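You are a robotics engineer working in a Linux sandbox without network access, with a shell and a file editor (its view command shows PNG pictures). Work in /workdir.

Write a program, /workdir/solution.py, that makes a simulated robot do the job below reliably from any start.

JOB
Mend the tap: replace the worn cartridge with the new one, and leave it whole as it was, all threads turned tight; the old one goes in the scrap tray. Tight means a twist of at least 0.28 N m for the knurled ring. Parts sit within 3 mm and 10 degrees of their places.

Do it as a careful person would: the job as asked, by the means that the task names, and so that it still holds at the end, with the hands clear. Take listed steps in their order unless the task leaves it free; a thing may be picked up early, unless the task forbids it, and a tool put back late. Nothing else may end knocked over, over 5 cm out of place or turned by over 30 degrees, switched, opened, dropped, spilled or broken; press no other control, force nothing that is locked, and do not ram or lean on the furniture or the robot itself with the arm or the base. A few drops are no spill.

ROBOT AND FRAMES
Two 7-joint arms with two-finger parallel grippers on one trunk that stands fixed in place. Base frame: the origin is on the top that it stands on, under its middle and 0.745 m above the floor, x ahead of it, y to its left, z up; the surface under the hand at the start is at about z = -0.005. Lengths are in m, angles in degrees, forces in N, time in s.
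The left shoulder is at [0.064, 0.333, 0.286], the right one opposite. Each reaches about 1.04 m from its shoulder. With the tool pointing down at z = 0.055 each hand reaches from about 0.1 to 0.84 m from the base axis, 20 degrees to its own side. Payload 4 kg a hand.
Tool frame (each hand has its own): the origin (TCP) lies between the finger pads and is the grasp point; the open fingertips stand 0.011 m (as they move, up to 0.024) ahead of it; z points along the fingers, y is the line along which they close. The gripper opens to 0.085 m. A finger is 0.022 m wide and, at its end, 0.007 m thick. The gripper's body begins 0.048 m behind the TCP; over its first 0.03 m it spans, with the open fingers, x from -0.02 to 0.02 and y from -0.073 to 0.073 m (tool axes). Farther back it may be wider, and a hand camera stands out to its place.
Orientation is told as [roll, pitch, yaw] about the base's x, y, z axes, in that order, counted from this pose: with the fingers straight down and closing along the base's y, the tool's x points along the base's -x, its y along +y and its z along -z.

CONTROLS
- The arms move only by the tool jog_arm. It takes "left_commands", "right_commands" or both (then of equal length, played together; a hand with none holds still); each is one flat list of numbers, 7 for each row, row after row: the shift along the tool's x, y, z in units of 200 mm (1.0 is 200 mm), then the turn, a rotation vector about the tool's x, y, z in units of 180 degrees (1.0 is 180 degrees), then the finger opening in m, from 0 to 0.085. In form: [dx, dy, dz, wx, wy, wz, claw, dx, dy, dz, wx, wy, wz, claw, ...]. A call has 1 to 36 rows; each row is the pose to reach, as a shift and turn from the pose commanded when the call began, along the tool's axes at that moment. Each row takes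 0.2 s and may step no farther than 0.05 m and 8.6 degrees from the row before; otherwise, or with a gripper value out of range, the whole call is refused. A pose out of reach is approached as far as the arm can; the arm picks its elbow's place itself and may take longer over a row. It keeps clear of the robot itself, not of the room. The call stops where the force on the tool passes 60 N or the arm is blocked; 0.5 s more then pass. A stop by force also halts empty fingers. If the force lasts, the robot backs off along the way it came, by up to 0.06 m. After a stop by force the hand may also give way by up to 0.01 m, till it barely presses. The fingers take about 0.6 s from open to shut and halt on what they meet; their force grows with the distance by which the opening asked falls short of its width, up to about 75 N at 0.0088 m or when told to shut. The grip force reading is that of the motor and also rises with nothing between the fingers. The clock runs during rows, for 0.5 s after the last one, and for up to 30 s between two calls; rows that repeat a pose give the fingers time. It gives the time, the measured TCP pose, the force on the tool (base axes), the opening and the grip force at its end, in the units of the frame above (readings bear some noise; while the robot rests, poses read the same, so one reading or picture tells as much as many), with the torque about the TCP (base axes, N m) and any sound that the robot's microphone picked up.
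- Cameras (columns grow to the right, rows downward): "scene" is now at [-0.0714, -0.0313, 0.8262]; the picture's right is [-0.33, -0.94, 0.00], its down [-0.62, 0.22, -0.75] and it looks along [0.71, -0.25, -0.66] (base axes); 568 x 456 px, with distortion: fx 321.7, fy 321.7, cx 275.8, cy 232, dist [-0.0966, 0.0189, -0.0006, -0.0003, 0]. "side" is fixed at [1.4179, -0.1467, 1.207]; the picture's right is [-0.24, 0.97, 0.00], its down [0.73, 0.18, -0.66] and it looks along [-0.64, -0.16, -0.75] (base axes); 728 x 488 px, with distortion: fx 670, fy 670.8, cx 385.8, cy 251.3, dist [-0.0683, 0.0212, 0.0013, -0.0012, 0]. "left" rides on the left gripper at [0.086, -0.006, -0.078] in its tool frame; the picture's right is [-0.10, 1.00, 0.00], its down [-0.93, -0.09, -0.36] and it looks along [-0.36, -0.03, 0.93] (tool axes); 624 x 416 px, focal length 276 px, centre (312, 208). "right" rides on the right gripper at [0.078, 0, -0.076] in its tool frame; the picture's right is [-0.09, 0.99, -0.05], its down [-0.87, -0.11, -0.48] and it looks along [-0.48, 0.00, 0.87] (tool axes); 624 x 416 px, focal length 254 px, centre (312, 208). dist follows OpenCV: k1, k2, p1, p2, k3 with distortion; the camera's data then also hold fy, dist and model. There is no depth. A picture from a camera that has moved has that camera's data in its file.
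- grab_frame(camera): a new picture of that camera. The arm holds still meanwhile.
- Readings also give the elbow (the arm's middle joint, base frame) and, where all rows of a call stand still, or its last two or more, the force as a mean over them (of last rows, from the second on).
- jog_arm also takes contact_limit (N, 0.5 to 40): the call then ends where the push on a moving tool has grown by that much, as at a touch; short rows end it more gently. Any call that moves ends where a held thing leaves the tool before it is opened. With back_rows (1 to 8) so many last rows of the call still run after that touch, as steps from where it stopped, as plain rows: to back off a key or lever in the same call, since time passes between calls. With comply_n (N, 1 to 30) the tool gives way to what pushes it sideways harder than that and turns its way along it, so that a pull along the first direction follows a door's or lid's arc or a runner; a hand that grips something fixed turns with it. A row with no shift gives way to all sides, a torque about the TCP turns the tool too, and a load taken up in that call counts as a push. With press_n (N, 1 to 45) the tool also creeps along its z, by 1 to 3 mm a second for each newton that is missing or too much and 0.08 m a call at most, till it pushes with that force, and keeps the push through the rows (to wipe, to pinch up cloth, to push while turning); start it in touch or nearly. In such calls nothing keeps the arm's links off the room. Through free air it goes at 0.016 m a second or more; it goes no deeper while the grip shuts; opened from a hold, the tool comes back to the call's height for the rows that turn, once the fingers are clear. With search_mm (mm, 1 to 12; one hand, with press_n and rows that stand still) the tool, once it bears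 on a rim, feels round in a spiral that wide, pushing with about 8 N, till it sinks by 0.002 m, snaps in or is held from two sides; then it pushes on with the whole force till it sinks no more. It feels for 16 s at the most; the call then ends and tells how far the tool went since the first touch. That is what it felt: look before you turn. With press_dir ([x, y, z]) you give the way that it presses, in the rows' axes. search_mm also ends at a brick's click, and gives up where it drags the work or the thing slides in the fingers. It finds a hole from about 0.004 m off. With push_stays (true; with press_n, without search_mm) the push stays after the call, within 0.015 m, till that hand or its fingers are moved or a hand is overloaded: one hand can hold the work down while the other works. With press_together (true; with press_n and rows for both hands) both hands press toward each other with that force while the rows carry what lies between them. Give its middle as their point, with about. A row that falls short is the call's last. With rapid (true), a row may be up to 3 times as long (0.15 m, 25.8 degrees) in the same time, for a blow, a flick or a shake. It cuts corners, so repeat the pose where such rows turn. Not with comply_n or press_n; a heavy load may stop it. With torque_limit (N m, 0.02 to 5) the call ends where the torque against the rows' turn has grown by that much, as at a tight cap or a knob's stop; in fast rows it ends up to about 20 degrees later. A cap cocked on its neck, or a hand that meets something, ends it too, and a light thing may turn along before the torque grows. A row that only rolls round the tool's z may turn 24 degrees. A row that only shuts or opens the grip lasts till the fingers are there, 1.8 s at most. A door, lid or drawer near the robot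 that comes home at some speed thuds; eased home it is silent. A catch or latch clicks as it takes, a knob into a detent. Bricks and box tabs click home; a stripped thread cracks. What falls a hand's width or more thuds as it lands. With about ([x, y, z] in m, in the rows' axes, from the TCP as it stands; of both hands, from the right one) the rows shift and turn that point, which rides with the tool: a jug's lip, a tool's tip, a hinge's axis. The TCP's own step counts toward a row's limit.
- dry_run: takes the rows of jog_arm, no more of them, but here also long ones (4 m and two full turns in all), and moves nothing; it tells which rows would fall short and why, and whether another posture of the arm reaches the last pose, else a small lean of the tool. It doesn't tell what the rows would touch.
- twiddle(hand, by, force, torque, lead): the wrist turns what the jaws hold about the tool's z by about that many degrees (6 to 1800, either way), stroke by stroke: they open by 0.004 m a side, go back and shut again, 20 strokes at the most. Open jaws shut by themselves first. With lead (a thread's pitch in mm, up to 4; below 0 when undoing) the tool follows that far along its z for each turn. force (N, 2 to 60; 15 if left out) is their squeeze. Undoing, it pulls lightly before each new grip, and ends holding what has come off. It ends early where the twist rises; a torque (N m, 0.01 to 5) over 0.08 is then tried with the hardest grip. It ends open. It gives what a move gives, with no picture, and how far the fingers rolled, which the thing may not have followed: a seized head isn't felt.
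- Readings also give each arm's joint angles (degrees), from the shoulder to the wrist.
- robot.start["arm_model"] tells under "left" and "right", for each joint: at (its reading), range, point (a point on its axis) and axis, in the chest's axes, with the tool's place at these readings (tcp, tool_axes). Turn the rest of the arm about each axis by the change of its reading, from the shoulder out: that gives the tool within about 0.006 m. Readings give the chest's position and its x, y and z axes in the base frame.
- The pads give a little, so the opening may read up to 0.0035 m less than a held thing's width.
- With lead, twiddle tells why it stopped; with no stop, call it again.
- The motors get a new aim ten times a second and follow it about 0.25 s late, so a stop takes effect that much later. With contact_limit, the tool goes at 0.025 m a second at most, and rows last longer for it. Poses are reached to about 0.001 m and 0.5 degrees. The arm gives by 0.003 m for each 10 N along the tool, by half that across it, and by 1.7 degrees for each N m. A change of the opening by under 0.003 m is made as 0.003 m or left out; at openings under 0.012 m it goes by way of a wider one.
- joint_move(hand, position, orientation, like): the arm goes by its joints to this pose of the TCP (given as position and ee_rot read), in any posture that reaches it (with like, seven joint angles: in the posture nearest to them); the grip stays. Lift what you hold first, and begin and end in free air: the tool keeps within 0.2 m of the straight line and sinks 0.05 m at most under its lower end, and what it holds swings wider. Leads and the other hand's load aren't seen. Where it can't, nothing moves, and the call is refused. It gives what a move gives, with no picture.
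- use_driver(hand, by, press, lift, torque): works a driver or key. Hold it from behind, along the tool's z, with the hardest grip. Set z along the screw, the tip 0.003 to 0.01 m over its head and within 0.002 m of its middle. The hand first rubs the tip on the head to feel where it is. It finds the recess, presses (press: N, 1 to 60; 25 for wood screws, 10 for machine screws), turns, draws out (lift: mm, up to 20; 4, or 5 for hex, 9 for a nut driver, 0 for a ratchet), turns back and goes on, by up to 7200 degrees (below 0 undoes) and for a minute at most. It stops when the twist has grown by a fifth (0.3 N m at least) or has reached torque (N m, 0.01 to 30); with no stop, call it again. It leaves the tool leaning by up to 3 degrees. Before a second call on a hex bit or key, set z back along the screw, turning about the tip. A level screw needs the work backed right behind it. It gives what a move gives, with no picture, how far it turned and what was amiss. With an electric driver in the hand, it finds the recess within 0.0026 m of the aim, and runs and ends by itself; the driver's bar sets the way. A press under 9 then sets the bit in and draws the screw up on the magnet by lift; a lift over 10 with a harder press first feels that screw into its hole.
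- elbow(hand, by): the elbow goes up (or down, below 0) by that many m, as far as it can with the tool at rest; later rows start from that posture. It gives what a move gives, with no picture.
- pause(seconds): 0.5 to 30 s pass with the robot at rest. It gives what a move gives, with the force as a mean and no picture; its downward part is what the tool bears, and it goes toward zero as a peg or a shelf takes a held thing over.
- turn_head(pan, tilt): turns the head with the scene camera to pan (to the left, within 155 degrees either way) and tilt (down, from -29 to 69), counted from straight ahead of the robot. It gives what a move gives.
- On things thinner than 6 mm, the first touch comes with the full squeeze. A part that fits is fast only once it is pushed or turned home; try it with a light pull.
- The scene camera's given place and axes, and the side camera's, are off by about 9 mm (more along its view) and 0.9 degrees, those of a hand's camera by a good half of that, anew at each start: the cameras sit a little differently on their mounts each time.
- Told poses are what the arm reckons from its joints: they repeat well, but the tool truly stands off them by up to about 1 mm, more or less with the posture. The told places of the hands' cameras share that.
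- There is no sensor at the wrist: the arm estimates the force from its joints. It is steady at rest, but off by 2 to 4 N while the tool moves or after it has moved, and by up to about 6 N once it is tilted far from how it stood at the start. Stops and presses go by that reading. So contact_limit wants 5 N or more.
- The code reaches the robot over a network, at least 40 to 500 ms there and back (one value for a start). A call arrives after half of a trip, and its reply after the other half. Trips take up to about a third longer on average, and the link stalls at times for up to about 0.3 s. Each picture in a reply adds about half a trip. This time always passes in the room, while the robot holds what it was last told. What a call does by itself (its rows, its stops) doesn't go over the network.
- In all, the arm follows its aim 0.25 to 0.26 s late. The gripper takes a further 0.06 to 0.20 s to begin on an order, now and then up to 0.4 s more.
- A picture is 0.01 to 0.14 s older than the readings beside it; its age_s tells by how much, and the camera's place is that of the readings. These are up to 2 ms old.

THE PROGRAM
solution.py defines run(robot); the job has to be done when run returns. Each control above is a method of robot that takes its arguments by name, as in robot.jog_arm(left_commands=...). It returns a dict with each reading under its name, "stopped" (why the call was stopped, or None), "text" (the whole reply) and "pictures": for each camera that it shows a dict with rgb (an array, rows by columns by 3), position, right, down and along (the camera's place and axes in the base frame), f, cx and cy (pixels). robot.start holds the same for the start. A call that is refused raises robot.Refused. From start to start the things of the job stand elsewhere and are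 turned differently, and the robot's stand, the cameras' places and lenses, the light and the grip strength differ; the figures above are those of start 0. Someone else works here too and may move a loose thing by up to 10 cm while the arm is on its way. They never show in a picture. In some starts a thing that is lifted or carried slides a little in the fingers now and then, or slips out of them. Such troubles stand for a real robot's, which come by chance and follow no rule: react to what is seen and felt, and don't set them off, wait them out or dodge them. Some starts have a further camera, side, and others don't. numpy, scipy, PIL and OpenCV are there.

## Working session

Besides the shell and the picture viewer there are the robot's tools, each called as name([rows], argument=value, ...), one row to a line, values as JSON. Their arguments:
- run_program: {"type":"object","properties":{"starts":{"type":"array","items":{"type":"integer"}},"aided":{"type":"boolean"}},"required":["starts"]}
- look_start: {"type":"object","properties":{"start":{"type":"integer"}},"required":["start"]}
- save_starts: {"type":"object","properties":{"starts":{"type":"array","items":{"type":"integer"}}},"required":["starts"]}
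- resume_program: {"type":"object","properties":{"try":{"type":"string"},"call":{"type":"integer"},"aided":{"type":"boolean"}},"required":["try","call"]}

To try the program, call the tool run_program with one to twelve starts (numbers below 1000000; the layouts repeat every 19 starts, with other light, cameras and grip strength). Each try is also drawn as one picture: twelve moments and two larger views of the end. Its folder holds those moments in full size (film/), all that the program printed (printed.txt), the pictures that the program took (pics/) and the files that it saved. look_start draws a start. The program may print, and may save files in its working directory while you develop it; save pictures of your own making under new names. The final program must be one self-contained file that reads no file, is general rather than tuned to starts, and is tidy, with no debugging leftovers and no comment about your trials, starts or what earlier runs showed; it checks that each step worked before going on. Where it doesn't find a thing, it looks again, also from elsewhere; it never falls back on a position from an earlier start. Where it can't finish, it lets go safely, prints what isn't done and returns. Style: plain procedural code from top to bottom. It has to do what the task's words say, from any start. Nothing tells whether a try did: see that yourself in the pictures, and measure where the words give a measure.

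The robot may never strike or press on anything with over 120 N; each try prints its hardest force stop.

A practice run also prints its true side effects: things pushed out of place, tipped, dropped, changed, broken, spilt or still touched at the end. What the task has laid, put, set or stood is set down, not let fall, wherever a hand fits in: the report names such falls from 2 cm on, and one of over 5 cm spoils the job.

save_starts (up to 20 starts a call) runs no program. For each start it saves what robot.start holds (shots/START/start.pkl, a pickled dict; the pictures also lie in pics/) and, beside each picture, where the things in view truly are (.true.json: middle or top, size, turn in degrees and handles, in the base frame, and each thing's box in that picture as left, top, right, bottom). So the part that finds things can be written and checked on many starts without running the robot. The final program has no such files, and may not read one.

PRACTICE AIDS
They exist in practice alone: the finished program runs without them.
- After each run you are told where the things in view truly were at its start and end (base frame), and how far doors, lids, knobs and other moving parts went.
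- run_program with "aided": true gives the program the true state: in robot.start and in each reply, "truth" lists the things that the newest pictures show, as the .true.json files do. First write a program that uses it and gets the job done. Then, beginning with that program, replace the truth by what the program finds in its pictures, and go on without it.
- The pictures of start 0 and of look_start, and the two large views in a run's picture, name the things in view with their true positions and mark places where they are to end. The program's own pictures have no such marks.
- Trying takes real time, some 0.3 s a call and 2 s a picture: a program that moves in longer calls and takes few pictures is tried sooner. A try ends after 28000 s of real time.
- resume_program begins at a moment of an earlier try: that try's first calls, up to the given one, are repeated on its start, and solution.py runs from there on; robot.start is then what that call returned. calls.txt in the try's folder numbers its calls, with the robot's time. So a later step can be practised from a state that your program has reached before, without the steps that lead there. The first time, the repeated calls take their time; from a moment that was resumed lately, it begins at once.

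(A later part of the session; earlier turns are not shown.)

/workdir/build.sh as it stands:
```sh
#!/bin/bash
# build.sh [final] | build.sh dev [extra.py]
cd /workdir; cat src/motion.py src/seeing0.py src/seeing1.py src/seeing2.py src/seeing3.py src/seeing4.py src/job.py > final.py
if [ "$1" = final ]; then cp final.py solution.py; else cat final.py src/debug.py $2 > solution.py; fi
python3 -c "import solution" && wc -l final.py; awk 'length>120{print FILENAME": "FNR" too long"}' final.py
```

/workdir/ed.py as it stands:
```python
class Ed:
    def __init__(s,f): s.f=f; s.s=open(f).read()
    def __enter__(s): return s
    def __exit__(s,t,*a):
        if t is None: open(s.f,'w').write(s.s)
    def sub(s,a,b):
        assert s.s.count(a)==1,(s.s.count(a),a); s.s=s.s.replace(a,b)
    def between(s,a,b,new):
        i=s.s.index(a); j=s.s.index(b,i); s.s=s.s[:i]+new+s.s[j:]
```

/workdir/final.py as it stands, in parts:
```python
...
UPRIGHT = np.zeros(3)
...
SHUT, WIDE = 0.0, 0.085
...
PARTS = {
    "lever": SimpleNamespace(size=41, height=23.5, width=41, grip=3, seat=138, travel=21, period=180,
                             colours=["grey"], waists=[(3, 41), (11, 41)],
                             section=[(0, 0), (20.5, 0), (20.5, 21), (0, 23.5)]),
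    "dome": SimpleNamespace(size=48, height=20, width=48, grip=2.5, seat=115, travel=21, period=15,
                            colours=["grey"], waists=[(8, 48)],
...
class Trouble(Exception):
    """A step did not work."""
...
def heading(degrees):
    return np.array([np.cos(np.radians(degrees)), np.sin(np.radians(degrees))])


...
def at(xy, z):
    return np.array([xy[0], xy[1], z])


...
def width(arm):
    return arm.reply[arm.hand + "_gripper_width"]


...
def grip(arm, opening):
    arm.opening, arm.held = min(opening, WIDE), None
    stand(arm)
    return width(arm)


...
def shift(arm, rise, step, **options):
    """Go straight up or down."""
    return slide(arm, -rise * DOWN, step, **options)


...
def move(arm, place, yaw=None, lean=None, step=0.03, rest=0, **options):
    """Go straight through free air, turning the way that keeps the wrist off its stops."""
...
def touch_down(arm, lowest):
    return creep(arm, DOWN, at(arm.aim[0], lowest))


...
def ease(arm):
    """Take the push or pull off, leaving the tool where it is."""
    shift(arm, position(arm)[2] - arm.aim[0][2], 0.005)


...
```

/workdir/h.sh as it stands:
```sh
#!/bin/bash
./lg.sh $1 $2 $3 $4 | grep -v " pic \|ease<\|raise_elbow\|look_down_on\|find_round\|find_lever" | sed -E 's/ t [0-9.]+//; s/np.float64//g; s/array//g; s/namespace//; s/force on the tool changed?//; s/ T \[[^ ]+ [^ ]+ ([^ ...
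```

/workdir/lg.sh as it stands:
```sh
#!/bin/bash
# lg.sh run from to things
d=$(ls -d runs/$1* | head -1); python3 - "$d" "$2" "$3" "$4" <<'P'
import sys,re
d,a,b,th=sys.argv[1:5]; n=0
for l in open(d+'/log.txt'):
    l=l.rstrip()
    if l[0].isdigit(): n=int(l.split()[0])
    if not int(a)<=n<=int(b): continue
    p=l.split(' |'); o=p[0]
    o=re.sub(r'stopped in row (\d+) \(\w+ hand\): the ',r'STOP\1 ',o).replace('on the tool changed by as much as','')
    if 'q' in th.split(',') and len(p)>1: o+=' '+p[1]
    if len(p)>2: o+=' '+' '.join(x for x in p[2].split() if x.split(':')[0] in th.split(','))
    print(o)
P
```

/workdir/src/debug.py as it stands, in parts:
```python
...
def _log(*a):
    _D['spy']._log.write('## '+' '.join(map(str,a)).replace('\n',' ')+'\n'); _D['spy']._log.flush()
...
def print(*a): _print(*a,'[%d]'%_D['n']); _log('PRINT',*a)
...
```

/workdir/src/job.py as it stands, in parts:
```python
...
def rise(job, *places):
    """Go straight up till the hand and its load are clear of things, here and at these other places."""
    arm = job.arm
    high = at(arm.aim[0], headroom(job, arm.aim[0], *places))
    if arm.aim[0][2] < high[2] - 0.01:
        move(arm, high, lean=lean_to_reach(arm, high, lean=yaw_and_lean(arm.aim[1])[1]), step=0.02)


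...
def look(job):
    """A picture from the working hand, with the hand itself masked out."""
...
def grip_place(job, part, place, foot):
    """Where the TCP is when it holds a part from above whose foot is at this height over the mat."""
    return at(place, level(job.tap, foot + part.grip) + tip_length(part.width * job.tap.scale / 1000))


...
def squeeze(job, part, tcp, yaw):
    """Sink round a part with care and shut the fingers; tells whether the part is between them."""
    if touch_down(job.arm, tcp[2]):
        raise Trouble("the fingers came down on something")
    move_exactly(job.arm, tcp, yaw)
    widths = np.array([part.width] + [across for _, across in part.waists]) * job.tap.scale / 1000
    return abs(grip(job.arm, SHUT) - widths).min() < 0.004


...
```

View /workdir/runs/043_start167/film.png

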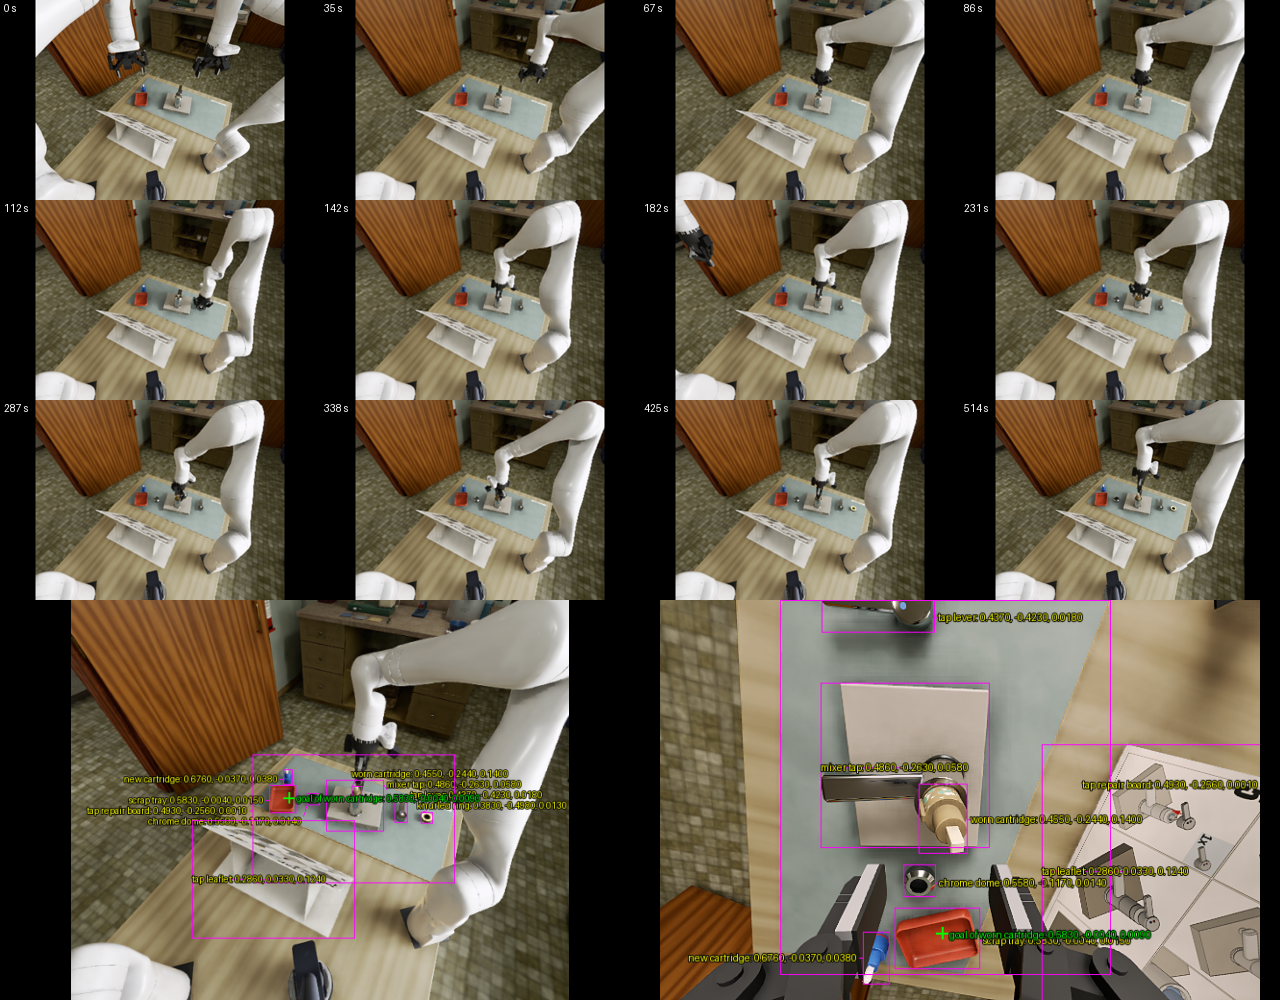

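```bash
cd /workdir && cat > tmp/p3.py <<'E'
import sys; sys.path.insert(0,'.')
from ed import Ed
with Ed('src/job.py') as e:
    e.sub('''    if touch_down(job.arm, tcp[2]):
        raise Trouble("the fingers came down on something")
''','''    if touch_down(job.arm, tcp[2]):     # it may sit high and askew, so that only wider fingers pass it
        ease(job.arm)
        shift(job.arm, 0.004, 0.002)
        grip(job.arm, part.size / 1000 + 0.03)
        if touch_down(job.arm, tcp[2] + 0.004):
            raise Trouble("the fingers came down on something")
''')
E
python3 tmp/p3.py && ./build.sh dev; for f in e5 e6 e7 e9; do echo "== $f"; cat $f.py; done
```

```text
1929 final.py
== e5

import random
_ask=ask
def ask(arm,control,**kw):
    key=arm.hand+'_commands'
    if control=='jog_arm' and arm.held and arm is _D['job'].arm and len(kw)==1:
        rows=np.array(kw[key]).reshape(-1,7)
        rng=_D.setdefault('rng',random.Random(int(_D['job'].tap.scale*1e6)))
        fr=sys._getframe(1); names=[]
        while fr: names.append(fr.f_code.co_name); fr=fr.f_back
        tag=(arm.held.name,'put_on' in names)
        if 'travel' in names and 'stand_up' not in names and np.hypot(*(arm.aim[1]@rows[-1,:3])[:2])*0.2>0.06 and tag not in _D.setdefault('tags',set()):
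            _D['tags'].add(tag)
            if rng.random()<_P.get(tag,0):
                k=rng.randrange(max(len(rows)-2,1)); rows=np.vstack([rows]+[rows[-1]]*5); rows[k:k+3,6]=arm.held.width+0.006
                kw[key]=[float(x) for x in rows.ravel()]; _log('DROP',tag,k,len(rows))
    return _ask(arm,control,**kw)
_P={('lever',False):0.8,('dome',False):0.6,('ring',False):0.2,('worn cartridge',False):0.25,('new cartridge',True):0.25,('ring',True):0.15,('dome',True):0.2,('lever',True):0.25}
== e6

import random
def _drop(job,name):
    rng=_D.setdefault('rng',random.Random(int(job.tap.scale*1e6))); arm=job.arm
    put_aside(job,name); fetch(job,name); p=free_place(job,name); y=wrist_yaw(arm,p); hover(job,p,y)
    o=outward(arm,p); side=rng.choice([-1,1])
    move(arm,at(p,0.22),y,lean_toward(o+90*side,rng.choice([55,70])),rest=1)
    grip(arm,width(arm)+0.012); _log('DROP',name); hover(job,p,y)
STEPS[4:4]=[s for k,n in enumerate(('lever','dome','lever','dome','new cartridge','ring')) for s in (('drop %d'%k,_drop,n),('recover %d'%k,put_aside,n))]
== e7

import random
def _drop(job,name):
    rng=_D.setdefault('rng',random.Random(int(job.tap.scale*1e6))); arm=job.arm
    put_aside(job,name); fetch(job,name); p=free_place(job,name); y=wrist_yaw(arm,p); hover(job,p,y)
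    o=outward(arm,p); side=rng.choice([-1,1])
    move(arm,at(p,0.22),y,lean_toward(o+90*side,rng.choice([55,70])),rest=1)
    grip(arm,width(arm)+0.012); _log('DROP',name); hover(job,p,y)
STEPS[2:]=[s for k,n in enumerate(('lever','lever','lever')) for s in (('drop %d'%k,_drop,n),('recover %d'%k,put_aside,n))]
_Spy.__init__.__defaults__=(600,2400)
== e9

_fetch=fetch
def fetch(job,name):
    part=PARTS[name]; g=part.grip; part.grip=g+{'lever':10,'dome':9,'ring':8.5,'new cartridge':9.5}[name]*(job.attempt==0)
    try: _fetch(job,name)
    finally: part.grip=g
```

```bash
cd /workdir && cat > e10.py <<'E'

import random
def _maybe(job,name,phase,p):
    rng=_D.setdefault('rng',random.Random(int(job.tap.scale*1e6))); arm=job.arm
    if (name,phase) in _D.setdefault('tags',set()): return
    _D['tags'].add((name,phase))
    if rng.random()>p: return
    part=PARTS[name]
    pl=grip_place(job,part,job.tap.place+heading(rng.uniform(0,360))*rng.uniform(0.001,0.0035),part.seat+part.travel+rng.uniform(2,18))
    move(arm,pl,rest=2)
    grip(arm,width(arm)+0.008); _log('DROP',name,phase); rise(job); grip(arm,SHUT); look(job)
    raise Trouble('(injected drop of the %s over the column)'%name)
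_draw=draw_out
def draw_out(job,name):
    _draw(job,name); _maybe(job,name,'off',1.0 if 'cart' in name else 0.5)
_fit=fit_on
def fit_on(job,name,yaw,n):
    move(job.arm,at(job.tap.place,job.arm.aim[0][2]),yaw,UPRIGHT)
    _maybe(job,name,'on',1.0 if 'cart' in name else 0.6); _fit(job,name,yaw,n)
E
./build.sh dev e10.py
```

```text
1929 final.py
```

run_program(starts=[167,149,151,165,163,147], aided=true)

```text
start 167: the program ran to its end; ended at 1613 s after 786 calls; force stops 0; side effects: none; picture: runs/044_start167/film.png
truly, at the start (base frame, m): new cartridge middle [0.676, -0.037, 0.038], turned -154.0 degrees; chrome dome middle [0.457, -0.248, 0.122], turned 63.0 degrees; tap lever middle [0.484, -0.261, 0.147], turned 63.0 degrees; scrap tray top [0.583, -0.004, 0.009], turned 168.0 degrees; tap leaflet middle [0.286, 0.033, 0.124], turned 51.0 degrees; mixer tap middle [0.486, -0.263, 0.058], turned 63.0 degrees; tap repair board middle [0.492, -0.255, 0.001], turned 51.0 degrees
truly, at the end (base frame, m): new cartridge middle [0.44, -0.241, 0.127], turned 60.0 degrees; knurled ring middle [0.395, -0.508, 0.013], turned 69.0 degrees; chrome dome middle [0.565, -0.117, 0.014], turned -159.0 degrees; tap lever middle [0.44, -0.435, 0.018], turned 51.0 degrees; worn cartridge middle [0.584, -0.003, 0.042], turned -147.0 degrees; scrap tray top [0.583, -0.004, 0.009], turned 168.0 degrees; scrap tray middle [0.583, -0.004, 0.015], turned 168.0 degrees; mixer tap middle [0.486, -0.263, 0.058], turned 63.0 degrees; tap repair board middle [0.493, -0.256, 0.001], turned 51.0 degrees; tap leaflet middle [0.286, 0.033, 0.124], turned 51.0 degrees
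Trying to take the lever off: (injected drop of the lever over the column). [53]
Trying to put the worn cartridge in the tray: (injected drop of the worn cartridge over the column). [311]
Trying to put the new cartridge in: (injected drop of the new cartridge over the column). [365]
Trying to put the new cartridge in: the new cartridge is not to be found. [451]
Trying to put the new cartridge in: the new cartridge is not to be found. [533]
Trying to put the new cartridge in: the new cartridge is not to be found. [616]
Trying to put the new cartridge in: the new cartridge is not to be found. [701]
Trying to put the new cartridge in: the new cartridge is not to be found. [785]
Not done: put the new cartridge in; screw the ring tight; put the dome on; put the lever on; check the whole tap. [786]

start 149: the program ran to its end; ended at 1279 s after 740 calls; force stops 0; side effects: none; picture: runs/044_start149/film.png
truly, at the start (base frame, m): new cartridge middle [0.343, 0.23, 0.038], turned 81.0 degrees; chrome dome middle [0.437, 0.253, 0.129], turned 117.0 degrees; tap lever middle [0.466, 0.268, 0.157], turned 117.0 degrees; scrap tray top [0.336, 0.45, 0.005], turned 19.0 degrees; tap leaflet middle [0.212, 0.058, 0.131], turned 115.0 degrees; mixer tap middle [0.469, 0.269, 0.06], turned 117.0 degrees; tap repair board middle [0.477, 0.255, -0.002], turned 126.0 degrees; scrap tray middle [0.336, 0.45, 0.012], turned 19.0 degrees
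truly, at the end (base frame, m): new cartridge middle [0.438, 0.254, 0.119], turned 117.0 degrees; chrome dome middle [0.437, 0.253, 0.129], turned 117.0 degrees; tap lever middle [0.466, 0.268, 0.157], turned 117.0 degrees; worn cartridge middle [0.336, 0.451, 0.042], turned 27.0 degrees; scrap tray top [0.336, 0.45, 0.005], turned 19.0 degrees; mixer tap middle [0.469, 0.269, 0.06], turned 117.0 degrees; tap repair board middle [0.478, 0.255, -0.002], turned 126.0 degrees; scrap tray middle [0.336, 0.45, 0.012], turned 19.0 degrees; tap leaflet middle [0.212, 0.058, 0.131], turned 115.0 degrees
Trying to take the dome off: (injected drop of the dome over the column). [102]
Trying to put the worn cartridge in the tray: (injected drop of the worn cartridge over the column). [230]
Trying to put the new cartridge in: (injected drop of the new cartridge over the column). [282]
Trying to put the new cartridge in: (injected drop of the new cartridge over the column). [298]
Trying to put the new cartridge in: the new cartridge does not stand where it was put. [324]
Trying to screw the ring tight: (injected drop of the ring over the column). [445]
Trying to put the dome on: (injected drop of the dome over the column). [627]
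The tap is mended, and the worn cartridge is in the tray. [740]

start 151: the program ran to its end; ended at 1798 s after 955 calls; force stops 0; side effects: none; picture: runs/044_start151/film.png
truly, at the start (base frame, m): new cartridge middle [0.375, 0.466, 0.038], turned -108.0 degrees; chrome dome middle [0.412, 0.294, 0.121], turned 148.0 degrees; tap lever middle [0.428, 0.319, 0.147], turned 148.0 degrees; scrap tray top [0.246, 0.51, 0.008], turned 30.0 degrees; tap leaflet middle [0.312, 0.065, 0.139], turned 139.0 degrees; mixer tap middle [0.429, 0.321, 0.058], turned 148.0 degrees; tap repair board middle [0.454, 0.332, 0.001], turned 137.0 degrees
truly, at the end (base frame, m): new cartridge middle [0.412, 0.295, 0.112], turned 147.0 degrees; chrome dome middle [0.412, 0.294, 0.121], turned 147.0 degrees; tap lever middle [0.428, 0.319, 0.147], turned 147.0 degrees; worn cartridge middle [0.254, 0.512, 0.042], turned 75.0 degrees; scrap tray top [0.247, 0.51, 0.008], turned 30.0 degrees; mixer tap middle [0.429, 0.321, 0.058], turned 147.0 degrees; tap repair board middle [0.455, 0.332, 0.001], turned 137.0 degrees; scrap tray middle [0.247, 0.51, 0.016], turned 30.0 degrees; tap leaflet middle [0.312, 0.065, 0.139], turned 139.0 degrees
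Trying to take the lever off: (injected drop of the lever over the column). [55]
Trying to take the lever off: the lever slipped. [70]
Trying to take the lever off: the lever is not to be found. [145]
Trying to take the dome off: (injected drop of the dome over the column). [288]
Trying to put the worn cartridge in the tray: (injected drop of the worn cartridge over the column). [414]
Trying to put the new cartridge in: (injected drop of the new cartridge over the column). [470]
Trying to put the new cartridge in: (injected drop of the new cartridge over the column). [491]
Trying to put the new cartridge in: the new cartridge does not stand where it was put. [516]
Trying to put the lever on: (injected drop of the lever over the column). [888]
The tap is mended, and the worn cartridge is in the tray. [955]

start 165: the program ran to its end; ended at 1243 s after 626 calls; force stops 0; side effects: none; picture: runs/044_start165/film.png
truly, at the start (base frame, m): new cartridge middle [0.574, -0.083, 0.039], turned -48.0 degrees; chrome dome middle [0.45, -0.254, 0.122], turned 57.0 degrees; tap lever middle [0.475, -0.27, 0.147], turned 57.0 degrees; scrap tray top [0.71, -0.075, 0.01], turned -13.0 degrees; tap leaflet middle [0.252, -0.028, 0.124], turned 66.0 degrees; mixer tap middle [0.477, -0.271, 0.059], turned 57.0 degrees; tap repair board middle [0.497, -0.278, 0.003], turned 53.0 degrees
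truly, at the end (base frame, m): new cartridge middle [0.128, -0.301, 0.017], turned 149.0 degrees; knurled ring middle [0.645, -0.197, 0.014], turned 18.0 degrees; chrome dome middle [0.385, -0.521, 0.015], turned 146.0 degrees; tap lever middle [0.442, -0.448, 0.019], turned 57.0 degrees; worn cartridge middle [0.712, -0.074, 0.043], turned -160.0 degrees; scrap tray top [0.711, -0.076, 0.01], turned -13.0 degrees; tap leaflet middle [0.252, -0.028, 0.124], turned 66.0 degrees
Trying to take the dome off: (injected drop of the dome over the column). [134]
Trying to put the worn cartridge in the tray: (injected drop of the worn cartridge over the column). [257]
Trying to put the new cartridge in: (injected drop of the new cartridge over the column). [308]
Trying to put the new cartridge in: (injected drop of the new cartridge over the column). [331]
Trying to put the new cartridge in: the new cartridge is not to be found. [409]
Trying to put the new cartridge in: the new cartridge is not to be found. [488]
Trying to put the new cartridge in: the new cartridge is not to be found. [565]
Trying to put the new cartridge in: a place is out of reach. [625]
Not done: put the new cartridge in; screw the ring tight; put the dome on; put the lever on; check the whole tap. [626]

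start 163: the program ran to its end; ended at 826 s after 452 calls; force stops 0; side effects: none; picture: runs/044_start163/film.png
truly, at the start (base frame, m): new cartridge middle [0.626, -0.351, 0.037], turned 28.0 degrees; chrome dome middle [0.353, -0.412, 0.129], turned 46.0 degrees; tap lever middle [0.377, -0.435, 0.157], turned 46.0 degrees; scrap tray top [0.515, -0.238, 0.004], turned 47.0 degrees; mixer tap middle [0.379, -0.437, 0.059], turned 46.0 degrees; tap repair board middle [0.395, -0.47, -0.003], turned 37.0 degrees; tap leaflet middle [0.283, -0.109, 0.129], turned 42.0 degrees
truly, at the end (base frame, m): new cartridge middle [0.369, -0.399, 0.14], turned 37.0 degrees; knurled ring middle [0.592, -0.481, 0.009], turned 157.0 degrees; chrome dome middle [0.24, -0.693, 0.011], turned 119.0 degrees; tap lever middle [0.313, -0.63, 0.015], turned 47.0 degrees; worn cartridge middle [0.517, -0.238, 0.041], turned -170.0 degrees; scrap tray top [0.515, -0.239, 0.004], turned 47.0 degrees; mixer tap middle [0.379, -0.437, 0.059], turned 46.0 degrees; tap repair board middle [0.396, -0.471, -0.003], turned 37.0 degrees; scrap tray middle [0.515, -0.239, 0.011], turned 47.0 degrees; tap leaflet middle [0.283, -0.109, 0.129], turned 42.0 degrees
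Trying to take the lever off: (injected drop of the lever over the column). [53]
Trying to take the dome off: (injected drop of the dome over the column). [89]
Trying to put the worn cartridge in the tray: (injected drop of the worn cartridge over the column). [240]
Trying to put the new cartridge in: (injected drop of the new cartridge over the column). [298]
Trying to put the new cartridge in: the new cartridge slipped. [314]
Trying to put the new cartridge in: the new cartridge slipped. [331]
Trying to put the new cartridge in: the new cartridge slipped. [350]
Trying to put the new cartridge in: the new cartridge is not to be found. [434]
Trying to put the new cartridge in: the new cartridge slipped. [449]
Not done: put the new cartridge in; screw the ring tight; put the dome on; put the lever on; check the whole tap. [452]

start 147: the program ran to its end; ended at 1844 s after 985 calls; force stops 0; side effects: none; picture: runs/044_start147/film.png
truly, at the start (base frame, m): new cartridge middle [0.609, 0.098, 0.035], turned 101.0 degrees; chrome dome middle [0.496, -0.105, 0.118], turned 70.0 degrees; tap lever middle [0.524, -0.116, 0.143], turned 70.0 degrees; scrap tray top [0.506, 0.114, 0.006], turned -41.0 degrees; scrap tray middle [0.506, 0.114, 0.012], turned -41.0 degrees; mixer tap middle [0.527, -0.117, 0.055], turned 70.0 degrees; tap leaflet middle [0.224, -0.014, 0.129], turned 74.0 degrees; tap repair board middle [0.53, -0.143, -0.001], turned 77.0 degrees
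truly, at the end (base frame, m): new cartridge middle [0.498, -0.105, 0.109], turned 70.0 degrees; chrome dome middle [0.496, -0.104, 0.118], turned 78.0 degrees; tap lever middle [0.525, -0.115, 0.143], turned 70.0 degrees; worn cartridge middle [0.507, 0.114, 0.039], turned -139.0 degrees; scrap tray top [0.506, 0.114, 0.006], turned -41.0 degrees; mixer tap middle [0.527, -0.116, 0.055], turned 70.0 degrees; tap repair board middle [0.531, -0.143, -0.001], turned 77.0 degrees; tap leaflet middle [0.224, -0.014, 0.129], turned 74.0 degrees; scrap tray middle [0.506, 0.114, 0.012], turned -41.0 degrees
Trying to take the dome off: the dome slipped. [67]
Trying to put the worn cartridge in the tray: (injected drop of the worn cartridge over the column). [218]
Trying to put the new cartridge in: (injected drop of the new cartridge over the column). [298]
Trying to screw the ring tight: (injected drop of the ring over the column). [469]
Trying to put the dome on: the dome slipped. [605]
Trying to put the dome on: (injected drop of the dome over the column). [680]
Trying to put the lever on: (injected drop of the lever over the column). [765]
Trying to put the lever on: the lever slipped. [807]
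The tap is mended, and the worn cartridge is in the tray. [985]
```

```bash
cd /workdir && ./h.sh 044_start167 361 382 new 150 | grep -v "track_slab\|spot"; echo; ./h.sh 044_start163 294 333 new 150 | grep -v "track_slab\|spot"; echo;  ./h.sh 044_start165 304 345 new 150 | grep -v "track_slab\|spot"
```

```text
361 move<_maybe<fit_on [458.4 -248.1 208.8] [-0.1 0.1 153.5] F [0.0 -1.4 1.5] T-0.05 w 8.3   new:460,-249,167/64/0
362 grip<_maybe<fit_on [458.5 -248.2 208.9] [-0.1 0.1 153.5] F [0.0 -1.5 1.8] T-0.04 w 15.8   new:441,-239,132/48/59
## DROP new cartridge on
363 move<rise<_maybe [458.9 -248.4 229.7] [-0.2 0.2 153.5] F [0.2 -2.8 0.0] T-0.16 w 15.8   new:441,-239,132/48/59
364 grip<_maybe<fit_on [458.9 -248.3 229.4] [-0.1 0.1 153.5] F [0.0 -2.8 0.1] T-0.17 w 0.0   new:441,-239,132/48/59
## PRINT Trying to put the new cartridge in: (injected drop of the new cartridge over the column).
367 grip<get_clear [458.8 -248.4 228.2] [-0.1 0.1 153.5] F [0.0 -3.0 0.6] T-0.12 w 11.9   new:441,-239,132/48/59
368 move<travel<hover [456.2 -247.8 229.4] [-0.1 0.1 153.5] F [0.5 -2.6 0.2] T-0.15 w 11.9   new:441,-239,132/48/59
370 move<take_off<put_aside [456.0 -247.7 229.1] [0.0 -0.1 63.2] F [0.9 -2.7 0.8] T-0.09 w 28.1   new:441,-239,132/48/59
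371 move<come_over<take_off [455.9 -248.3 183.4] [0.0 -0.1 63.3] F [0.6 -2.0 1.0] T-0.07 w 28.1   new:441,-239,132/48/59
372 slide<creep<touch_down [456.6 -247.8 164.4] [0.1 -0.1 63.3] F [1.4 -2.3 0.8] T0.02 w 28.1 STOP11   new:442,-239,130/50/72
373 slide<creep<touch_down [456.9 -247.7 162.5] [0.0 -0.1 63.3] F [1.4 -2.0 0.8] T-0.02 w 28.1   new:441,-240,128/56/78
374 slide<creep<touch_down [457.1 -247.8 162.3] [0.0 -0.1 63.3] F [0.7 -2.3 0.9] T0.01 w 28.1 STOP3   new:440,-240,128/57/78
375 slide<creep<touch_down [456.7 -247.8 161.9] [-0.2 -0.2 63.3] F [1.6 -2.6 5.3] T-0.03 w 28.1   new:440,-240,128/59/78
377 slide<squeeze<take_off [456.0 -247.7 165.7] [0.0 -0.1 63.3] F [1.3 -2.0 -0.7] T-0.19 w 28.1   new:440,-240,128/58/78
378 grip<squeeze<take_off [456.1 -247.7 165.8] [0.0 -0.1 63.3] F [1.3 -2.0 -0.7] T-0.19 w 64.8   new:440,-240,128/58/78
379 slide<creep<touch_down [456.0 -248.1 157.5] [0.0 -0.1 63.3] F [1.5 -1.4 1.7] T0.03 w 64.8   new:440,-240,128/58/78
380 move<move_exactly<squeeze [456.3 -247.9 153.2] [0.0 -0.1 63.3] F [1.0 -1.4 1.3] T0.02 w 64.8   new:440,-240,128/59/81
381 grip<squeeze<take_off [450.4 -244.6 154.7] [1.1 0.4 63.7] F [-8.3 3.3 6.3] T-0.13 w 49.0   new:440,-241,127/61/83
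382 grip<let_go<take_off [450.2 -244.5 154.3] [1.1 0.4 63.7] F [1.9 -1.3 0.3] T-0.03 w 63.7   new:440,-241,127/61/84

294 move<fit_on<put_on [352.9 -412.5 224.4] [0.1 -0.2 136.3] F [0.7 0.6 -0.6] T-0.04 w 9.2   new:354,-414,181/47/0
295 move<_maybe<fit_on [352.0 -413.6 222.2] [1.7 -3.5 136.3] F [-0.1 1.0 0.6] T0.08 w 9.2   new:350,-414,178/47/4
296 grip<_maybe<fit_on [352.0 -413.6 222.3] [1.7 -3.5 136.3] F [-0.4 1.0 1.4] T0.08 w 17.2   new:368,-398,139/45/64
## DROP new cartridge on
297 grip<_maybe<fit_on [352.0 -413.6 222.2] [1.7 -3.5 136.3] F [-0.3 1.1 1.5] T0.08 w 0.0   new:368,-398,139/45/64
## PRINT Trying to put the new cartridge in: (injected drop of the new cartridge over the column).
300 grip<get_clear [352.0 -413.6 222.2] [1.7 -3.5 136.3] F [-0.4 1.1 1.3] T0.08 w 11.9   new:368,-398,139/45/64
301 move<travel<hover [352.6 -412.6 224.1] [0.0 -0.1 135.9] F [-0.7 0.7 0.7] T-0.05 w 11.9   new:368,-398,139/45/64
303 move<take_off<put_aside [352.5 -412.2 223.9] [0.0 0.0 46.1] F [-0.9 0.7 0.2] T-0.26 w 28.1   new:368,-398,139/45/64
304 move<come_over<take_off [352.7 -412.3 192.8] [0.1 0.0 46.2] F [-0.1 1.2 1.3] T0.13 w 28.1   new:368,-398,139/45/64
305 slide<creep<touch_down [352.5 -411.8 168.5] [0.1 0.0 46.3] F [-0.9 0.6 2.3] T0.02 w 28.1 STOP13   new:368,-398,139/45/64
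306 slide<creep<touch_down [352.7 -411.8 168.2] [0.1 -0.1 46.3] F [-1.7 0.4 6.4] T0.0 w 28.4   new:368,-398,139/46/63
308 slide<squeeze<take_off [353.2 -411.9 172.3] [0.0 -0.1 46.3] F [-0.4 0.2 -0.2] T-0.12 w 28.1   new:368,-398,139/46/63
309 grip<squeeze<take_off [353.2 -411.9 172.3] [0.0 -0.1 46.3] F [-0.3 0.2 -0.3] T-0.13 w 64.7   new:368,-398,140/46/61
310 slide<creep<touch_down [353.6 -412.0 165.7] [0.0 -0.1 46.3] F [0.1 0.8 1.0] T0.01 w 64.7   new:367,-398,140/46/61
311 move<move_exactly<squeeze [352.6 -411.7 162.1] [0.0 -0.1 46.3] F [0.4 -0.2 1.5] T-0.01 w 64.7   new:367,-398,140/46/61
312 grip<squeeze<take_off [352.2 -411.9 163.4] [0.0 -0.1 46.3] F [-2.2 0.2 4.1] T-0.06 w 32.3   new:368,-398,140/47/61
313 slide<pull<lift_lightly [353.2 -414.4 176.5] [-0.3 -0.5 46.3] F [-7.5 -2.0 21.7] T-0.17 w 0.0 STOP5   new:371,-399,139/57/71
314 check_hold<slide<pull [353.1 -414.3 176.5] [-0.3 -0.4 46.2] F [-8.0 -3.4 21.0] T-0.17 w 0.0   new:371,-399,139/57/71
## PRINT Trying to put the new cartridge in: the new cartridge slipped.
316 grip<get_clear [352.8 -413.0 176.4] [0.0 0.0 46.3] F [-1.6 0.0 -0.6] T-0.03 w 11.9   new:368,-399,139/40/63
317 move<rise<get_clear [353.0 -412.0 222.6] [3.3 1.6 46.4] F [-0.4 1.0 -0.7] T0.07 w 11.9   new:368,-399,139/40/63
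318 move<travel<hover [352.5 -412.0 221.3] [0.1 -0.1 136.2] F [0.2 1.0 -1.2] T0.08 w 11.9   new:368,-399,139/40/63
320 move<take_off<put_aside [352.8 -412.0 221.9] [-0.2 -0.1 45.9] F [-1.7 0.5 0.9] T0.04 w 28.1   new:368,-399,139/40/63
321 move<come_over<take_off [352.6 -411.6 193.3] [-0.2 -0.1 45.9] F [-0.5 -0.2 1.0] T0.02 w 28.1   new:368,-399,139/40/63
322 slide<creep<touch_down [353.6 -411.5 168.8] [-0.2 -0.1 45.9] F [-1.4 0.2 2.9] T0.0 w 28.1 STOP13   new:368,-399,139/39/63
323 slide<creep<touch_down [353.7 -411.5 168.5] [-0.2 -0.2 45.9] F [-1.9 0.4 5.8] T0.0 w 28.4   new:368,-399,139/39/63
325 slide<squeeze<take_off [353.5 -411.3 172.3] [-0.2 -0.1 45.9] F [-0.7 0.0 -0.5] T-0.12 w 28.1   new:368,-399,139/38/63
326 grip<squeeze<take_off [353.5 -411.3 172.2] [-0.2 -0.1 45.9] F [-0.8 0.0 -0.6] T-0.13 w 64.7   new:368,-399,139/38/63
327 slide<creep<touch_down [352.7 -412.3 164.9] [-0.2 -0.1 45.9] F [-0.3 0.3 0.2] T-0.01 w 64.7   new:368,-399,139/38/63
328 move<move_exactly<squeeze [352.8 -411.8 161.8] [-0.2 -0.1 45.9] F [-0.1 0.1 0.7] T0.0 w 64.7   new:368,-399,139/38/63
329 grip<squeeze<take_off [352.9 -411.9 162.6] [-0.2 -0.2 45.9] F [-1.0 0.7 3.3] T-0.08 w 33.3   new:368,-399,139/46/64
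330 slide<pull<lift_lightly [354.4 -413.3 176.9] [-0.4 -0.7 45.8] F [-5.3 -0.9 18.6] T-0.1 w 0.0 STOP7   new:373,-399,138/70/74
331 check_hold<slide<pull [354.5 -413.1 176.9] [-0.6 -0.6 45.7] F [-5.2 -1.9 19.4] T-0.1 w 0.0   new:373,-399,138/70/74
## PRINT Trying to put the new cartridge in: the new cartridge slipped.
333 grip<get_clear [352.5 -411.5 176.8] [-0.1 -0.1 45.8] F [-1.2 0.6 -1.4] T-0.05 w 11.9   new:368,-399,139/38/62

304 move<_maybe<fit_on [449.0 -257.3 207.2] [0.0 -0.2 -123.2] F [-1.7 1.0 0.6] T0.05 w 8.3   new:451,-257,166/57/0
305 grip<_maybe<fit_on [449.1 -257.3 207.3] [0.0 -0.2 -123.2] F [-1.8 1.1 1.0] T0.05 w 16.8   new:436,-243,125/53/91
## DROP new cartridge on
306 move<rise<_maybe [449.3 -257.2 230.1] [0.0 -0.1 -123.2] F [-0.2 0.0 -1.8] T-0.17 w 16.8   new:436,-243,125/53/91
307 grip<_maybe<fit_on [449.2 -257.2 230.0] [0.0 -0.2 -123.2] F [-0.2 0.1 -1.8] T-0.17 w 0.0   new:436,-243,125/53/91
## PRINT Trying to put the new cartridge in: (injected drop of the new cartridge over the column).
310 grip<get_clear [449.2 -257.2 230.1] [0.0 -0.2 -123.2] F [-0.1 0.2 -1.8] T-0.17 w 12.0   new:436,-243,125/53/91
311 move<travel<hover [450.1 -254.8 230.0] [0.3 -0.1 146.6] F [-2.1 0.2 -0.2] T-0.12 w 12.0   new:436,-243,125/53/91
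313 move<take_off<put_aside [450.1 -255.0 229.6] [0.1 -0.1 56.6] F [-0.5 0.4 -0.5] T-0.08 w 28.0   new:436,-243,125/53/91
314 move<come_over<take_off [449.9 -254.8 184.4] [0.1 -0.1 56.8] F [-1.2 0.1 1.2] T-0.08 w 28.0   new:436,-243,125/53/91
315 slide<creep<touch_down [450.7 -254.3 163.5] [0.1 -0.1 56.8] F [-1.8 1.4 -0.1] T-0.1 w 28.5 STOP12   new:435,-243,125/54/90
316 slide<creep<touch_down [450.5 -254.6 163.1] [-0.1 -0.2 56.8] F [-0.9 1.3 4.5] T-0.04 w 28.5   new:435,-243,125/54/90
318 slide<squeeze<take_off [449.6 -254.4 166.0] [0.1 -0.1 56.8] F [-1.9 1.5 -1.1] T0.08 w 28.0   new:435,-243,125/53/91
319 grip<squeeze<take_off [449.8 -254.4 166.1] [0.1 -0.1 56.8] F [-1.8 1.4 -1.2] T0.09 w 64.8   new:435,-243,125/53/91
320 slide<creep<touch_down [449.5 -254.2 157.4] [0.2 0.0 56.8] F [-1.0 1.1 -0.8] T0.01 w 64.8   new:435,-243,125/53/91
321 move<move_exactly<squeeze [449.7 -254.2 153.2] [0.1 -0.1 56.8] F [-1.8 0.3 -1.1] T0.24 w 64.8   new:435,-243,125/53/91
322 move<move_exactly<squeeze [449.8 -254.2 153.2] [0.1 -0.1 56.8] F [-1.8 0.4 -1.1] T0.25 w 64.8   new:435,-243,125/53/91
323 move<move_exactly<squeeze [449.5 -255.3 153.3] [0.1 -0.1 56.8] F [-1.3 0.6 -0.9] T0.17 w 64.8   new:435,-243,125/53/91
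324 grip<squeeze<take_off [450.3 -255.1 157.7] [0.2 0.1 56.5] F [-2.9 0.5 8.5] T0.06 w 29.1   new:435,-244,125/55/93
325 slide<pull<lift_lightly [449.6 -255.2 161.2] [-0.1 0.1 56.5] F [-1.4 -0.2 -0.9] T0.08 w 29.1   new:435,-244,128/55/93
326 slide<pull<lift_lightly [449.9 -254.9 195.2] [-0.1 0.1 56.5] F [-1.2 -0.6 -1.1] T0.01 w 29.1   new:435,-244,162/55/93
327 move<_maybe<draw_out [450.3 -252.9 199.4] [-0.1 0.1 56.5] F [-0.7 -0.2 -1.6] T-0.05 w 29.1   new:436,-242,166/55/93
328 grip<_maybe<draw_out [450.3 -252.9 199.4] [-0.1 0.1 56.5] F [-0.7 -0.3 -1.1] T-0.05 w 37.6   new:258,-351,20/-100/103
## DROP new cartridge off
329 move<rise<_maybe [450.9 -253.0 230.5] [-0.1 0.1 56.5] F [-1.0 0.3 -0.6] T-0.04 w 37.6   new:129,-301,17/149/90
330 grip<_maybe<draw_out [451.0 -253.0 230.3] [-0.1 0.1 56.5] F [-1.0 0.2 -0.8] T-0.09 w 0.0   new:128,-301,17/149/90
## PRINT Trying to put the new cartridge in: (injected drop of the new cartridge over the column).
333 grip<get_clear [451.0 -253.0 230.3] [-0.1 0.1 56.5] F [-1.1 0.2 -0.8] T-0.08 w 12.0   new:128,-301,17/149/90
334 move<travel<hover [450.5 -254.1 230.9] [0.1 0.1 146.7] F [-0.9 -0.6 0.0] T-0.04 w 12.0   new:128,-301,17/149/90
336 move<take_off<put_aside [450.2 -253.6 230.5] [-0.1 0.0 56.7] F [-1.3 1.1 -0.8] T0.02 w 28.0   new:128,-301,17/149/90
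337 move<come_over<take_off [449.9 -255.0 184.7] [-0.1 0.1 56.9] F [-0.5 0.3 0.2] T0.0 w 28.0   new:128,-301,17/149/90
338 slide<creep<touch_down [450.2 -254.8 153.9] [-0.1 0.1 56.9] F [-0.8 0.3 -0.6] T-0.02 w 28.0   new:128,-301,17/149/90
339 move<move_exactly<squeeze [450.3 -254.8 154.1] [-0.1 0.0 56.9] F [-0.8 0.3 -0.6] T-0.01 w 28.0   new:128,-301,17/149/90
340 move<move_exactly<squeeze [450.1 -254.8 153.0] [-0.1 0.0 56.9] F [-0.8 0.4 -0.9] T-0.07 w 28.0   new:128,-301,17/149/90
341 move<move_exactly<squeeze [450.1 -254.4 153.3] [-0.1 0.0 56.4] F [-0.9 0.6 -1.5] T-0.02 w 28.0   new:128,-301,17/149/90
342 grip<squeeze<take_off [450.1 -254.4 153.3] [-0.1 0.0 56.4] F [-0.8 0.6 -1.6] T-0.01 w 0.0   new:128,-301,17/149/90
343 grip<let_go<take_off [450.1 -254.4 153.3] [-0.1 0.0 56.4] F [-1.0 0.5 -1.5] T-0.02 w 14.1   new:128,-301,17/149/90
344 slide<let_go<take_off [449.5 -254.1 193.5] [-0.2 0.0 56.4] F [0.8 -0.6 -0.3] T0.0 w 14.1   new:128,-301,17/149/90
345 move<rise<find_fallen [449.7 -254.1 230.2] [-0.1 0.0 56.4] F [-1.1 0.8 0.2] T0.0 w 14.1   new:128,-301,17/149/90
```

```bash
cd /workdir && cat > t40.py <<'E'
# where do real slips happen
import glob,re,collections
C=collections.Counter(); n=0; seen=set()
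for d in sorted(glob.glob('runs/0[234]*_start*')):
    try: L=open(d+'/log.txt').read().split('\n')
    except: continue
    if any('DROP' in l for l in L): continue
    s=d.split('start')[1]
    if s in seen or len(L)<400: continue
    seen.add(s); n+=1; stage=''
    for i,l in enumerate(L):
        if l.startswith('## STAGE'): stage=re.sub(r' \d+.*','',l[9:])
        if l.startswith('## PRINT') and 'slipped' in l:
            j=i-2
            C[(stage,L[j].split()[1])]+=1
print(n)
for k,v in sorted(C.items()): print(v,k)
E
python3 t40.py
```

```text
75
1 ('put the dome on', 'move<rise<travel')
1 ('put the dome on', 'move<set_down<park')
4 ('put the lever on', 'move<rise<travel')
1 ('put the lever on', 'move<travel<hover')
1 ('put the lever on', 'slide<fetch<put_on')
1 ('put the worn cartridge in the tray', 'move<travel<look_down_on')
2 ('screw the ring tight', 'slide<fetch<put_on')
1 ('take the dome off', 'move<rise<travel')
1 ('take the dome off', 'move<set_down<park')
1 ('take the lever off', 'free_place')
1 ('take the lever off', 'move<set_down<park')
1 ('unscrew the ring', 'slide<pull<lift_lightly')
1 ('unscrew the ring', 'slide<unscrew<take_off')
```

```bash
cd /workdir && cat src/seeing4.py; grep -n "def tap_hulls" -A12 src/seeing*.py; grep -n "def likely_places" -A32 src/seeing[0-3].py; grep -n "def has_colour" -A22 src/seeing[0-3].py
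```

```text
# ---------------------------------------------------------------- finding a part that lies anyhow

def skin(name):
    """Points on a part's edges and round faces: each with the way its line runs and the normals on either side."""
    section, rows, none = np.array(PARTS[name].section, float), [], np.zeros(3)
    for first, second in zip(section, np.roll(section, -1, 0)):
        for point in circle(first[0], first[1], int(np.pi * first[0])) if first[0] else ():
            rows.append((point, np.cross([0, 0, 1 / first[0]], point), none, none))
        length = np.linalg.norm(second - first)
        out, up = (second - first) / length
        for angle in range(0, 360, 10) if up and first[0] else ():
            normals = [at(up * heading(angle + side), -out) for side in (-5, 5)]
            rows += [(at(r * heading(angle), z), at(out * heading(angle), up), *normals)
                     for r, z in np.linspace(first, second, int(length / 2) + 2)[1:-1]]
    if name == "lever":
        rows += [(point, [1, 0, 0.11], none, none) for point in handle_points(range(22, 83, 3), (-10, 10), (-2, 2))]
        rows += [(point, [0, 1, 0], none, none) for point in handle_points([85.5], range(-6, 7, 3), (-2, 2))]
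        rows += [(point, [1, 0, 0], none, none) for point in box((-3, -1, 1, 3), (-4.7, 4.7), [0])]
        rows += [(point, [0, 1, 0], none, none) for point in box((-4.7, 4.7), (-3, -1, 1, 3), [0])]
    return np.moveaxis(np.array(rows, np.float32), 1, 0)


@cache
def aspects(name):
    """The lines that a part shows from each of many sides: the sides, points on the lines, their ways and length."""
    points, ways, before, after = skin(name)
    solid = np.zeros((320, 120), np.uint8)
    cv2.fillPoly(solid, [np.int32(np.multiply(PARTS[name].section, 4))], 1)
    solid = cv2.erode(solid, np.ones((5, 5)))
    heights = np.linspace(-1, 1, 500)
    sides = np.array([at(np.sqrt(1 - z * z) * heading(137.5 * i), z) for i, z in enumerate(heights)])
    picks, lengths = [], []
    for side in sides:
        lines = np.flatnonzero((before @ side) * (after @ side) <= 0)
        u, v, z = np.moveaxis(points[lines, None] + np.outer(np.geomspace(1.5, 90, 45), side), -1, 0)
        hidden = sample(solid, np.dstack([np.hypot(u, v), z]) * 4) > 0
        if name == "lever":
            hidden |= (abs(u - 43) < 42) & (abs(v) < 9.7) & (abs(z - 17 - 0.11 * u) < 2)
        lines = lines[~hidden.any(1)]
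        crowded = cKDTree(np.cross(points[lines], side)).query_ball_point(np.cross(points[lines], side), 1.7)
        kept = np.zeros(len(lines), bool)
        for i, near in enumerate(crowded):
            kept[i] = not kept[near].any()
        lines = lines[kept]
        picks.append(lines[np.linspace(0, len(lines) - 1, 90).astype(int)])
        lengths.append(len(lines))
    return cKDTree(sides), (points - middle_of(name))[picks], ways[picks], lengths / np.mean(lengths)


def air_under(tap, name, middles, frames):
    """How far a part in each of these poses would have to sink to meet the slab or the mat."""
    body = body_points(tap, name, middles, frames)
    return (body[..., 2] - level(tap, SLAB_TOP * over_slab(tap, body))).min(1)


def pose_scores(views, name, middles, frames, tap, stride=1):
    """How well a part's lines, in each of these poses, lie on the edges in the pictures; less for a sunken pose."""
    sides, points, ways, lengths = aspects(name)
    to_base, total = np.swapaxes(frames, 1, 2) * tap.scale / 1000, 0
    for view in views:
        toward = np.einsum("ni,nij->nj", view.place - middles, frames)
        side = sides.query(toward / np.linalg.norm(toward, axis=1, keepdims=True))[1]
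        lines = middles[:, None] + points[side, ::stride] @ to_base
        pixels = project(view, lines)
        way = (project(view, lines + ways[side, ::stride] @ to_base) - pixels) @ [1, 1j]
        way = (way / np.maximum(abs(way), 1e-9)) ** 2
        cosine, sine, chance = np.moveaxis(sample(view.edges, pixels), -1, 0)
        match = np.maximum(-cosine * way.real - sine * way.imag, 0) - chance
        lopsided = abs(((match - match.mean(1, keepdims=True)) * way).mean(1))
        total += (match.mean(1) - lopsided) * lengths[side] ** 0.25
    return total / len(views) + 20 * np.minimum(air_under(tap, name, middles, frames) + 0.009, 0)


def softened(view, sigma):
    """A picture with its edges spread out, and with the match that a line gets by chance at each pixel."""
    edge = view.cues["edge"]
    spread = blur(edge, sigma) * max(1, 0.8 * sigma)
    chance = (0.4 * blur(np.linalg.norm(spread, axis=-1), 20) + 0.1) * view.clear
    return SimpleNamespace(**vars(view), edges=np.dstack([spread, chance]))


def bustle(views, points):
    """How much the pictures show edges that run all ways around these points."""
    votes = 0
    for view in views:
        edge = view.cues["edge"]
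        busy = blur(np.linalg.norm(edge, axis=-1), 10) - np.linalg.norm(blur(edge, 10), axis=-1)
        votes += sample(np.dstack([busy, blur(view.clear, 10)]), project(view, points))
    return blur(votes[..., 0] / np.maximum(votes[..., 1], 1), 1)


def likely_places(views, earlier, tap, mat):
    """Places on and near the mat where a thing seems to lie; first those where the earlier pictures show none."""
    points = grid(tap.place, 0.55, 0.004, level(tap, 15))
    points[over_slab(tap, points), 2] = level(tap, SLAB_TOP + 15)
    astray = np.where(over_slab(tap, points), 0, cKDTree(mat[:, :2]).query(points[..., :2])[0])
    now, nearness, places = bustle(views, points), ramp(astray, 0.25, 0.02), []
    for signs in [now - 1.2 * bustle(earlier, points)] * 3 + [now * ramp(astray, 0.06, 0.02)] * 3:
        places.append(points.reshape(-1, 3)[(signs * nearness).argmax(), :2])
        nearness[apart(points, places[-1]) < 0.06] = 0
    return places


def find_pose(views, name, place, tap):
    """The pose at about this place in which a part fits the pictures best: a score, its middle and its axes."""
    luck, found = np.random.default_rng(0), []
    body = body_points(tap, name, np.zeros(3), np.eye(3))
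    stages = [(sigma, stride, kept, rounds, [softened(view, sigma) for view in views])
              for sigma, stride, kept, rounds in ((2.5, 3, 1000, 25), (1.3, 2, 300, 35), (0.5, 1, 30, 80))]
    rests = [(0, 0), (180, -3), (90, 8), (-90, 8)] if name == "lever" else [(0, 0), (180, 0), (90, 0)]
    for rest in rests + [None]:
        count = 15000 if rest else 60000
        tilts = np.tile(rest, (count, 1)) if rest else luck.uniform(-1, 1, (count, 2)) * [180, 50]
        frames = Rotation.from_euler("xyz", np.c_[tilts, luck.uniform(0, 360, count)], degrees=True).as_matrix()
        within = (luck.choice(body, count) + luck.choice(body, count)) / 2
        middles = at(place, 0) - np.einsum("nij,nj->ni", frames, within) + luck.normal(0, 0.008, (count, 3))
        middles[:, 2] -= air_under(tap, name, middles, frames)
        freedom = [0.001, 0.001, 0.0015] + ([0, 0, 4] if rest else [4, 4, 4])
        for sigma, stride, kept, rounds, soft in stages:
            scores = pose_scores(soft, name, middles, frames, tap, stride)
            best = np.argsort(-scores)[:kept]
            middles, frames, scores = middles[best], frames[best], scores[best]
            for _ in range(rounds):
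                steps = luck.normal(0, sigma, (kept, 6)) * luck.uniform(0.2, 1.6, (kept, 1)) ** 2 * freedom
                tried = middles + steps[:, :3], turn(steps[:, 3:]) @ frames
                gained = pose_scores(soft, name, *tried, tap, stride)
                better = gained > scores
                middles[better], frames[better], scores[better] = tried[0][better], tried[1][better], gained[better]
        found.append((scores.max() * (1 if rest else 0.85), middles[scores.argmax()], frames[scores.argmax()]))
    return max(found, key=MERIT)
src/seeing2.py:11:def tap_hulls(tap):
src/seeing2.py-12-    """The column, the spout and the lever's handle."""
src/seeing2.py-13-    column = np.vstack([circle(30, SLAB_TOP), circle(25, 165)])
src/seeing2.py-14-    return [on_tap(tap, hull) for hull in (column, box((0, 140), (-14, 14), (70, 110)),
src/seeing2.py-15-                                           box((0, 88), (-10, 10), (150, 165)))]
src/seeing2.py-16-
src/seeing2.py-17-
src/seeing2.py-18-def slab_lines(tap):
src/seeing2.py-19-    """The ends of the slab's twelve edges."""
src/seeing2.py-20-    ends = box((SLAB_BACK, SLAB_FRONT), (-SLAB_SIDE, SLAB_SIDE), (0, SLAB_TOP))
src/seeing2.py-21-    return [on_tap(tap, [a, b]) for a, b in combinations(ends, 2) if (a != b).sum() == 1]
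src/seeing2.py-22-
src/seeing2.py-23-
src/seeing3.py:46:def has_colour(views, name, middle, axes, scale):
src/seeing3.py-47-    """Whether the pictures show a part's own colour where it would be in this pose; others are of a like size."""
src/seeing3.py-48-    points = middle + (circle(0.4 * PARTS[name].size, 9, 24) - middle_of(name)) * scale / 1000 @ axes.T
src/seeing3.py-49-    maps = [np.dstack([view.cues["blue"], view.cues["brass"], view.clear]) for view in views]
src/seeing3.py-50-    blue, brass, seen = sum(sample(image, project(view, points)).sum(0) for image, view in zip(maps, views))
src/seeing3.py-51-    return ("blue" if blue > 0.15 * seen else "brass" if brass > 0.5 * seen else "grey") in PARTS[name].colours
src/seeing3.py-52-
src/seeing3.py-53-
src/seeing3.py-54-def find_round(view, name, near, reach, floor, scale):
src/seeing3.py-55-    """The best place for a round part that stands at the height floor, and its score."""
src/seeing3.py-56-    for half, cell, count in ((reach, 0.0015, 12), (0.003, 0.00025, 48)):
src/seeing3.py-57-        places = grid(near, half, cell, floor)[:, :, None]
src/seeing3.py-58-        score = 0
src/seeing3.py-59-        for cue, weight, radius, height in LOOKS[name]:
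src/seeing3.py-60-            rim = circle(radius, height, count) * scale / 1000
src/seeing3.py-61-            values = (edge_match(view, places + rim, np.cross(rim, [0, 0, 0.01])) if cue == "edge"
src/seeing3.py-62-                      else sample(view.cues[cue], project(view, places + rim)))
src/seeing3.py-63-            score = score + weight * values.mean(-1)
src/seeing3.py-64-        score = blur(score, 0.0005 / cell)
src/seeing3.py-65-        near = places.reshape(-1, 3)[score.argmax(), :2]
src/seeing3.py-66-    return near, score.max()
src/seeing3.py-67-
src/seeing3.py-68-
```

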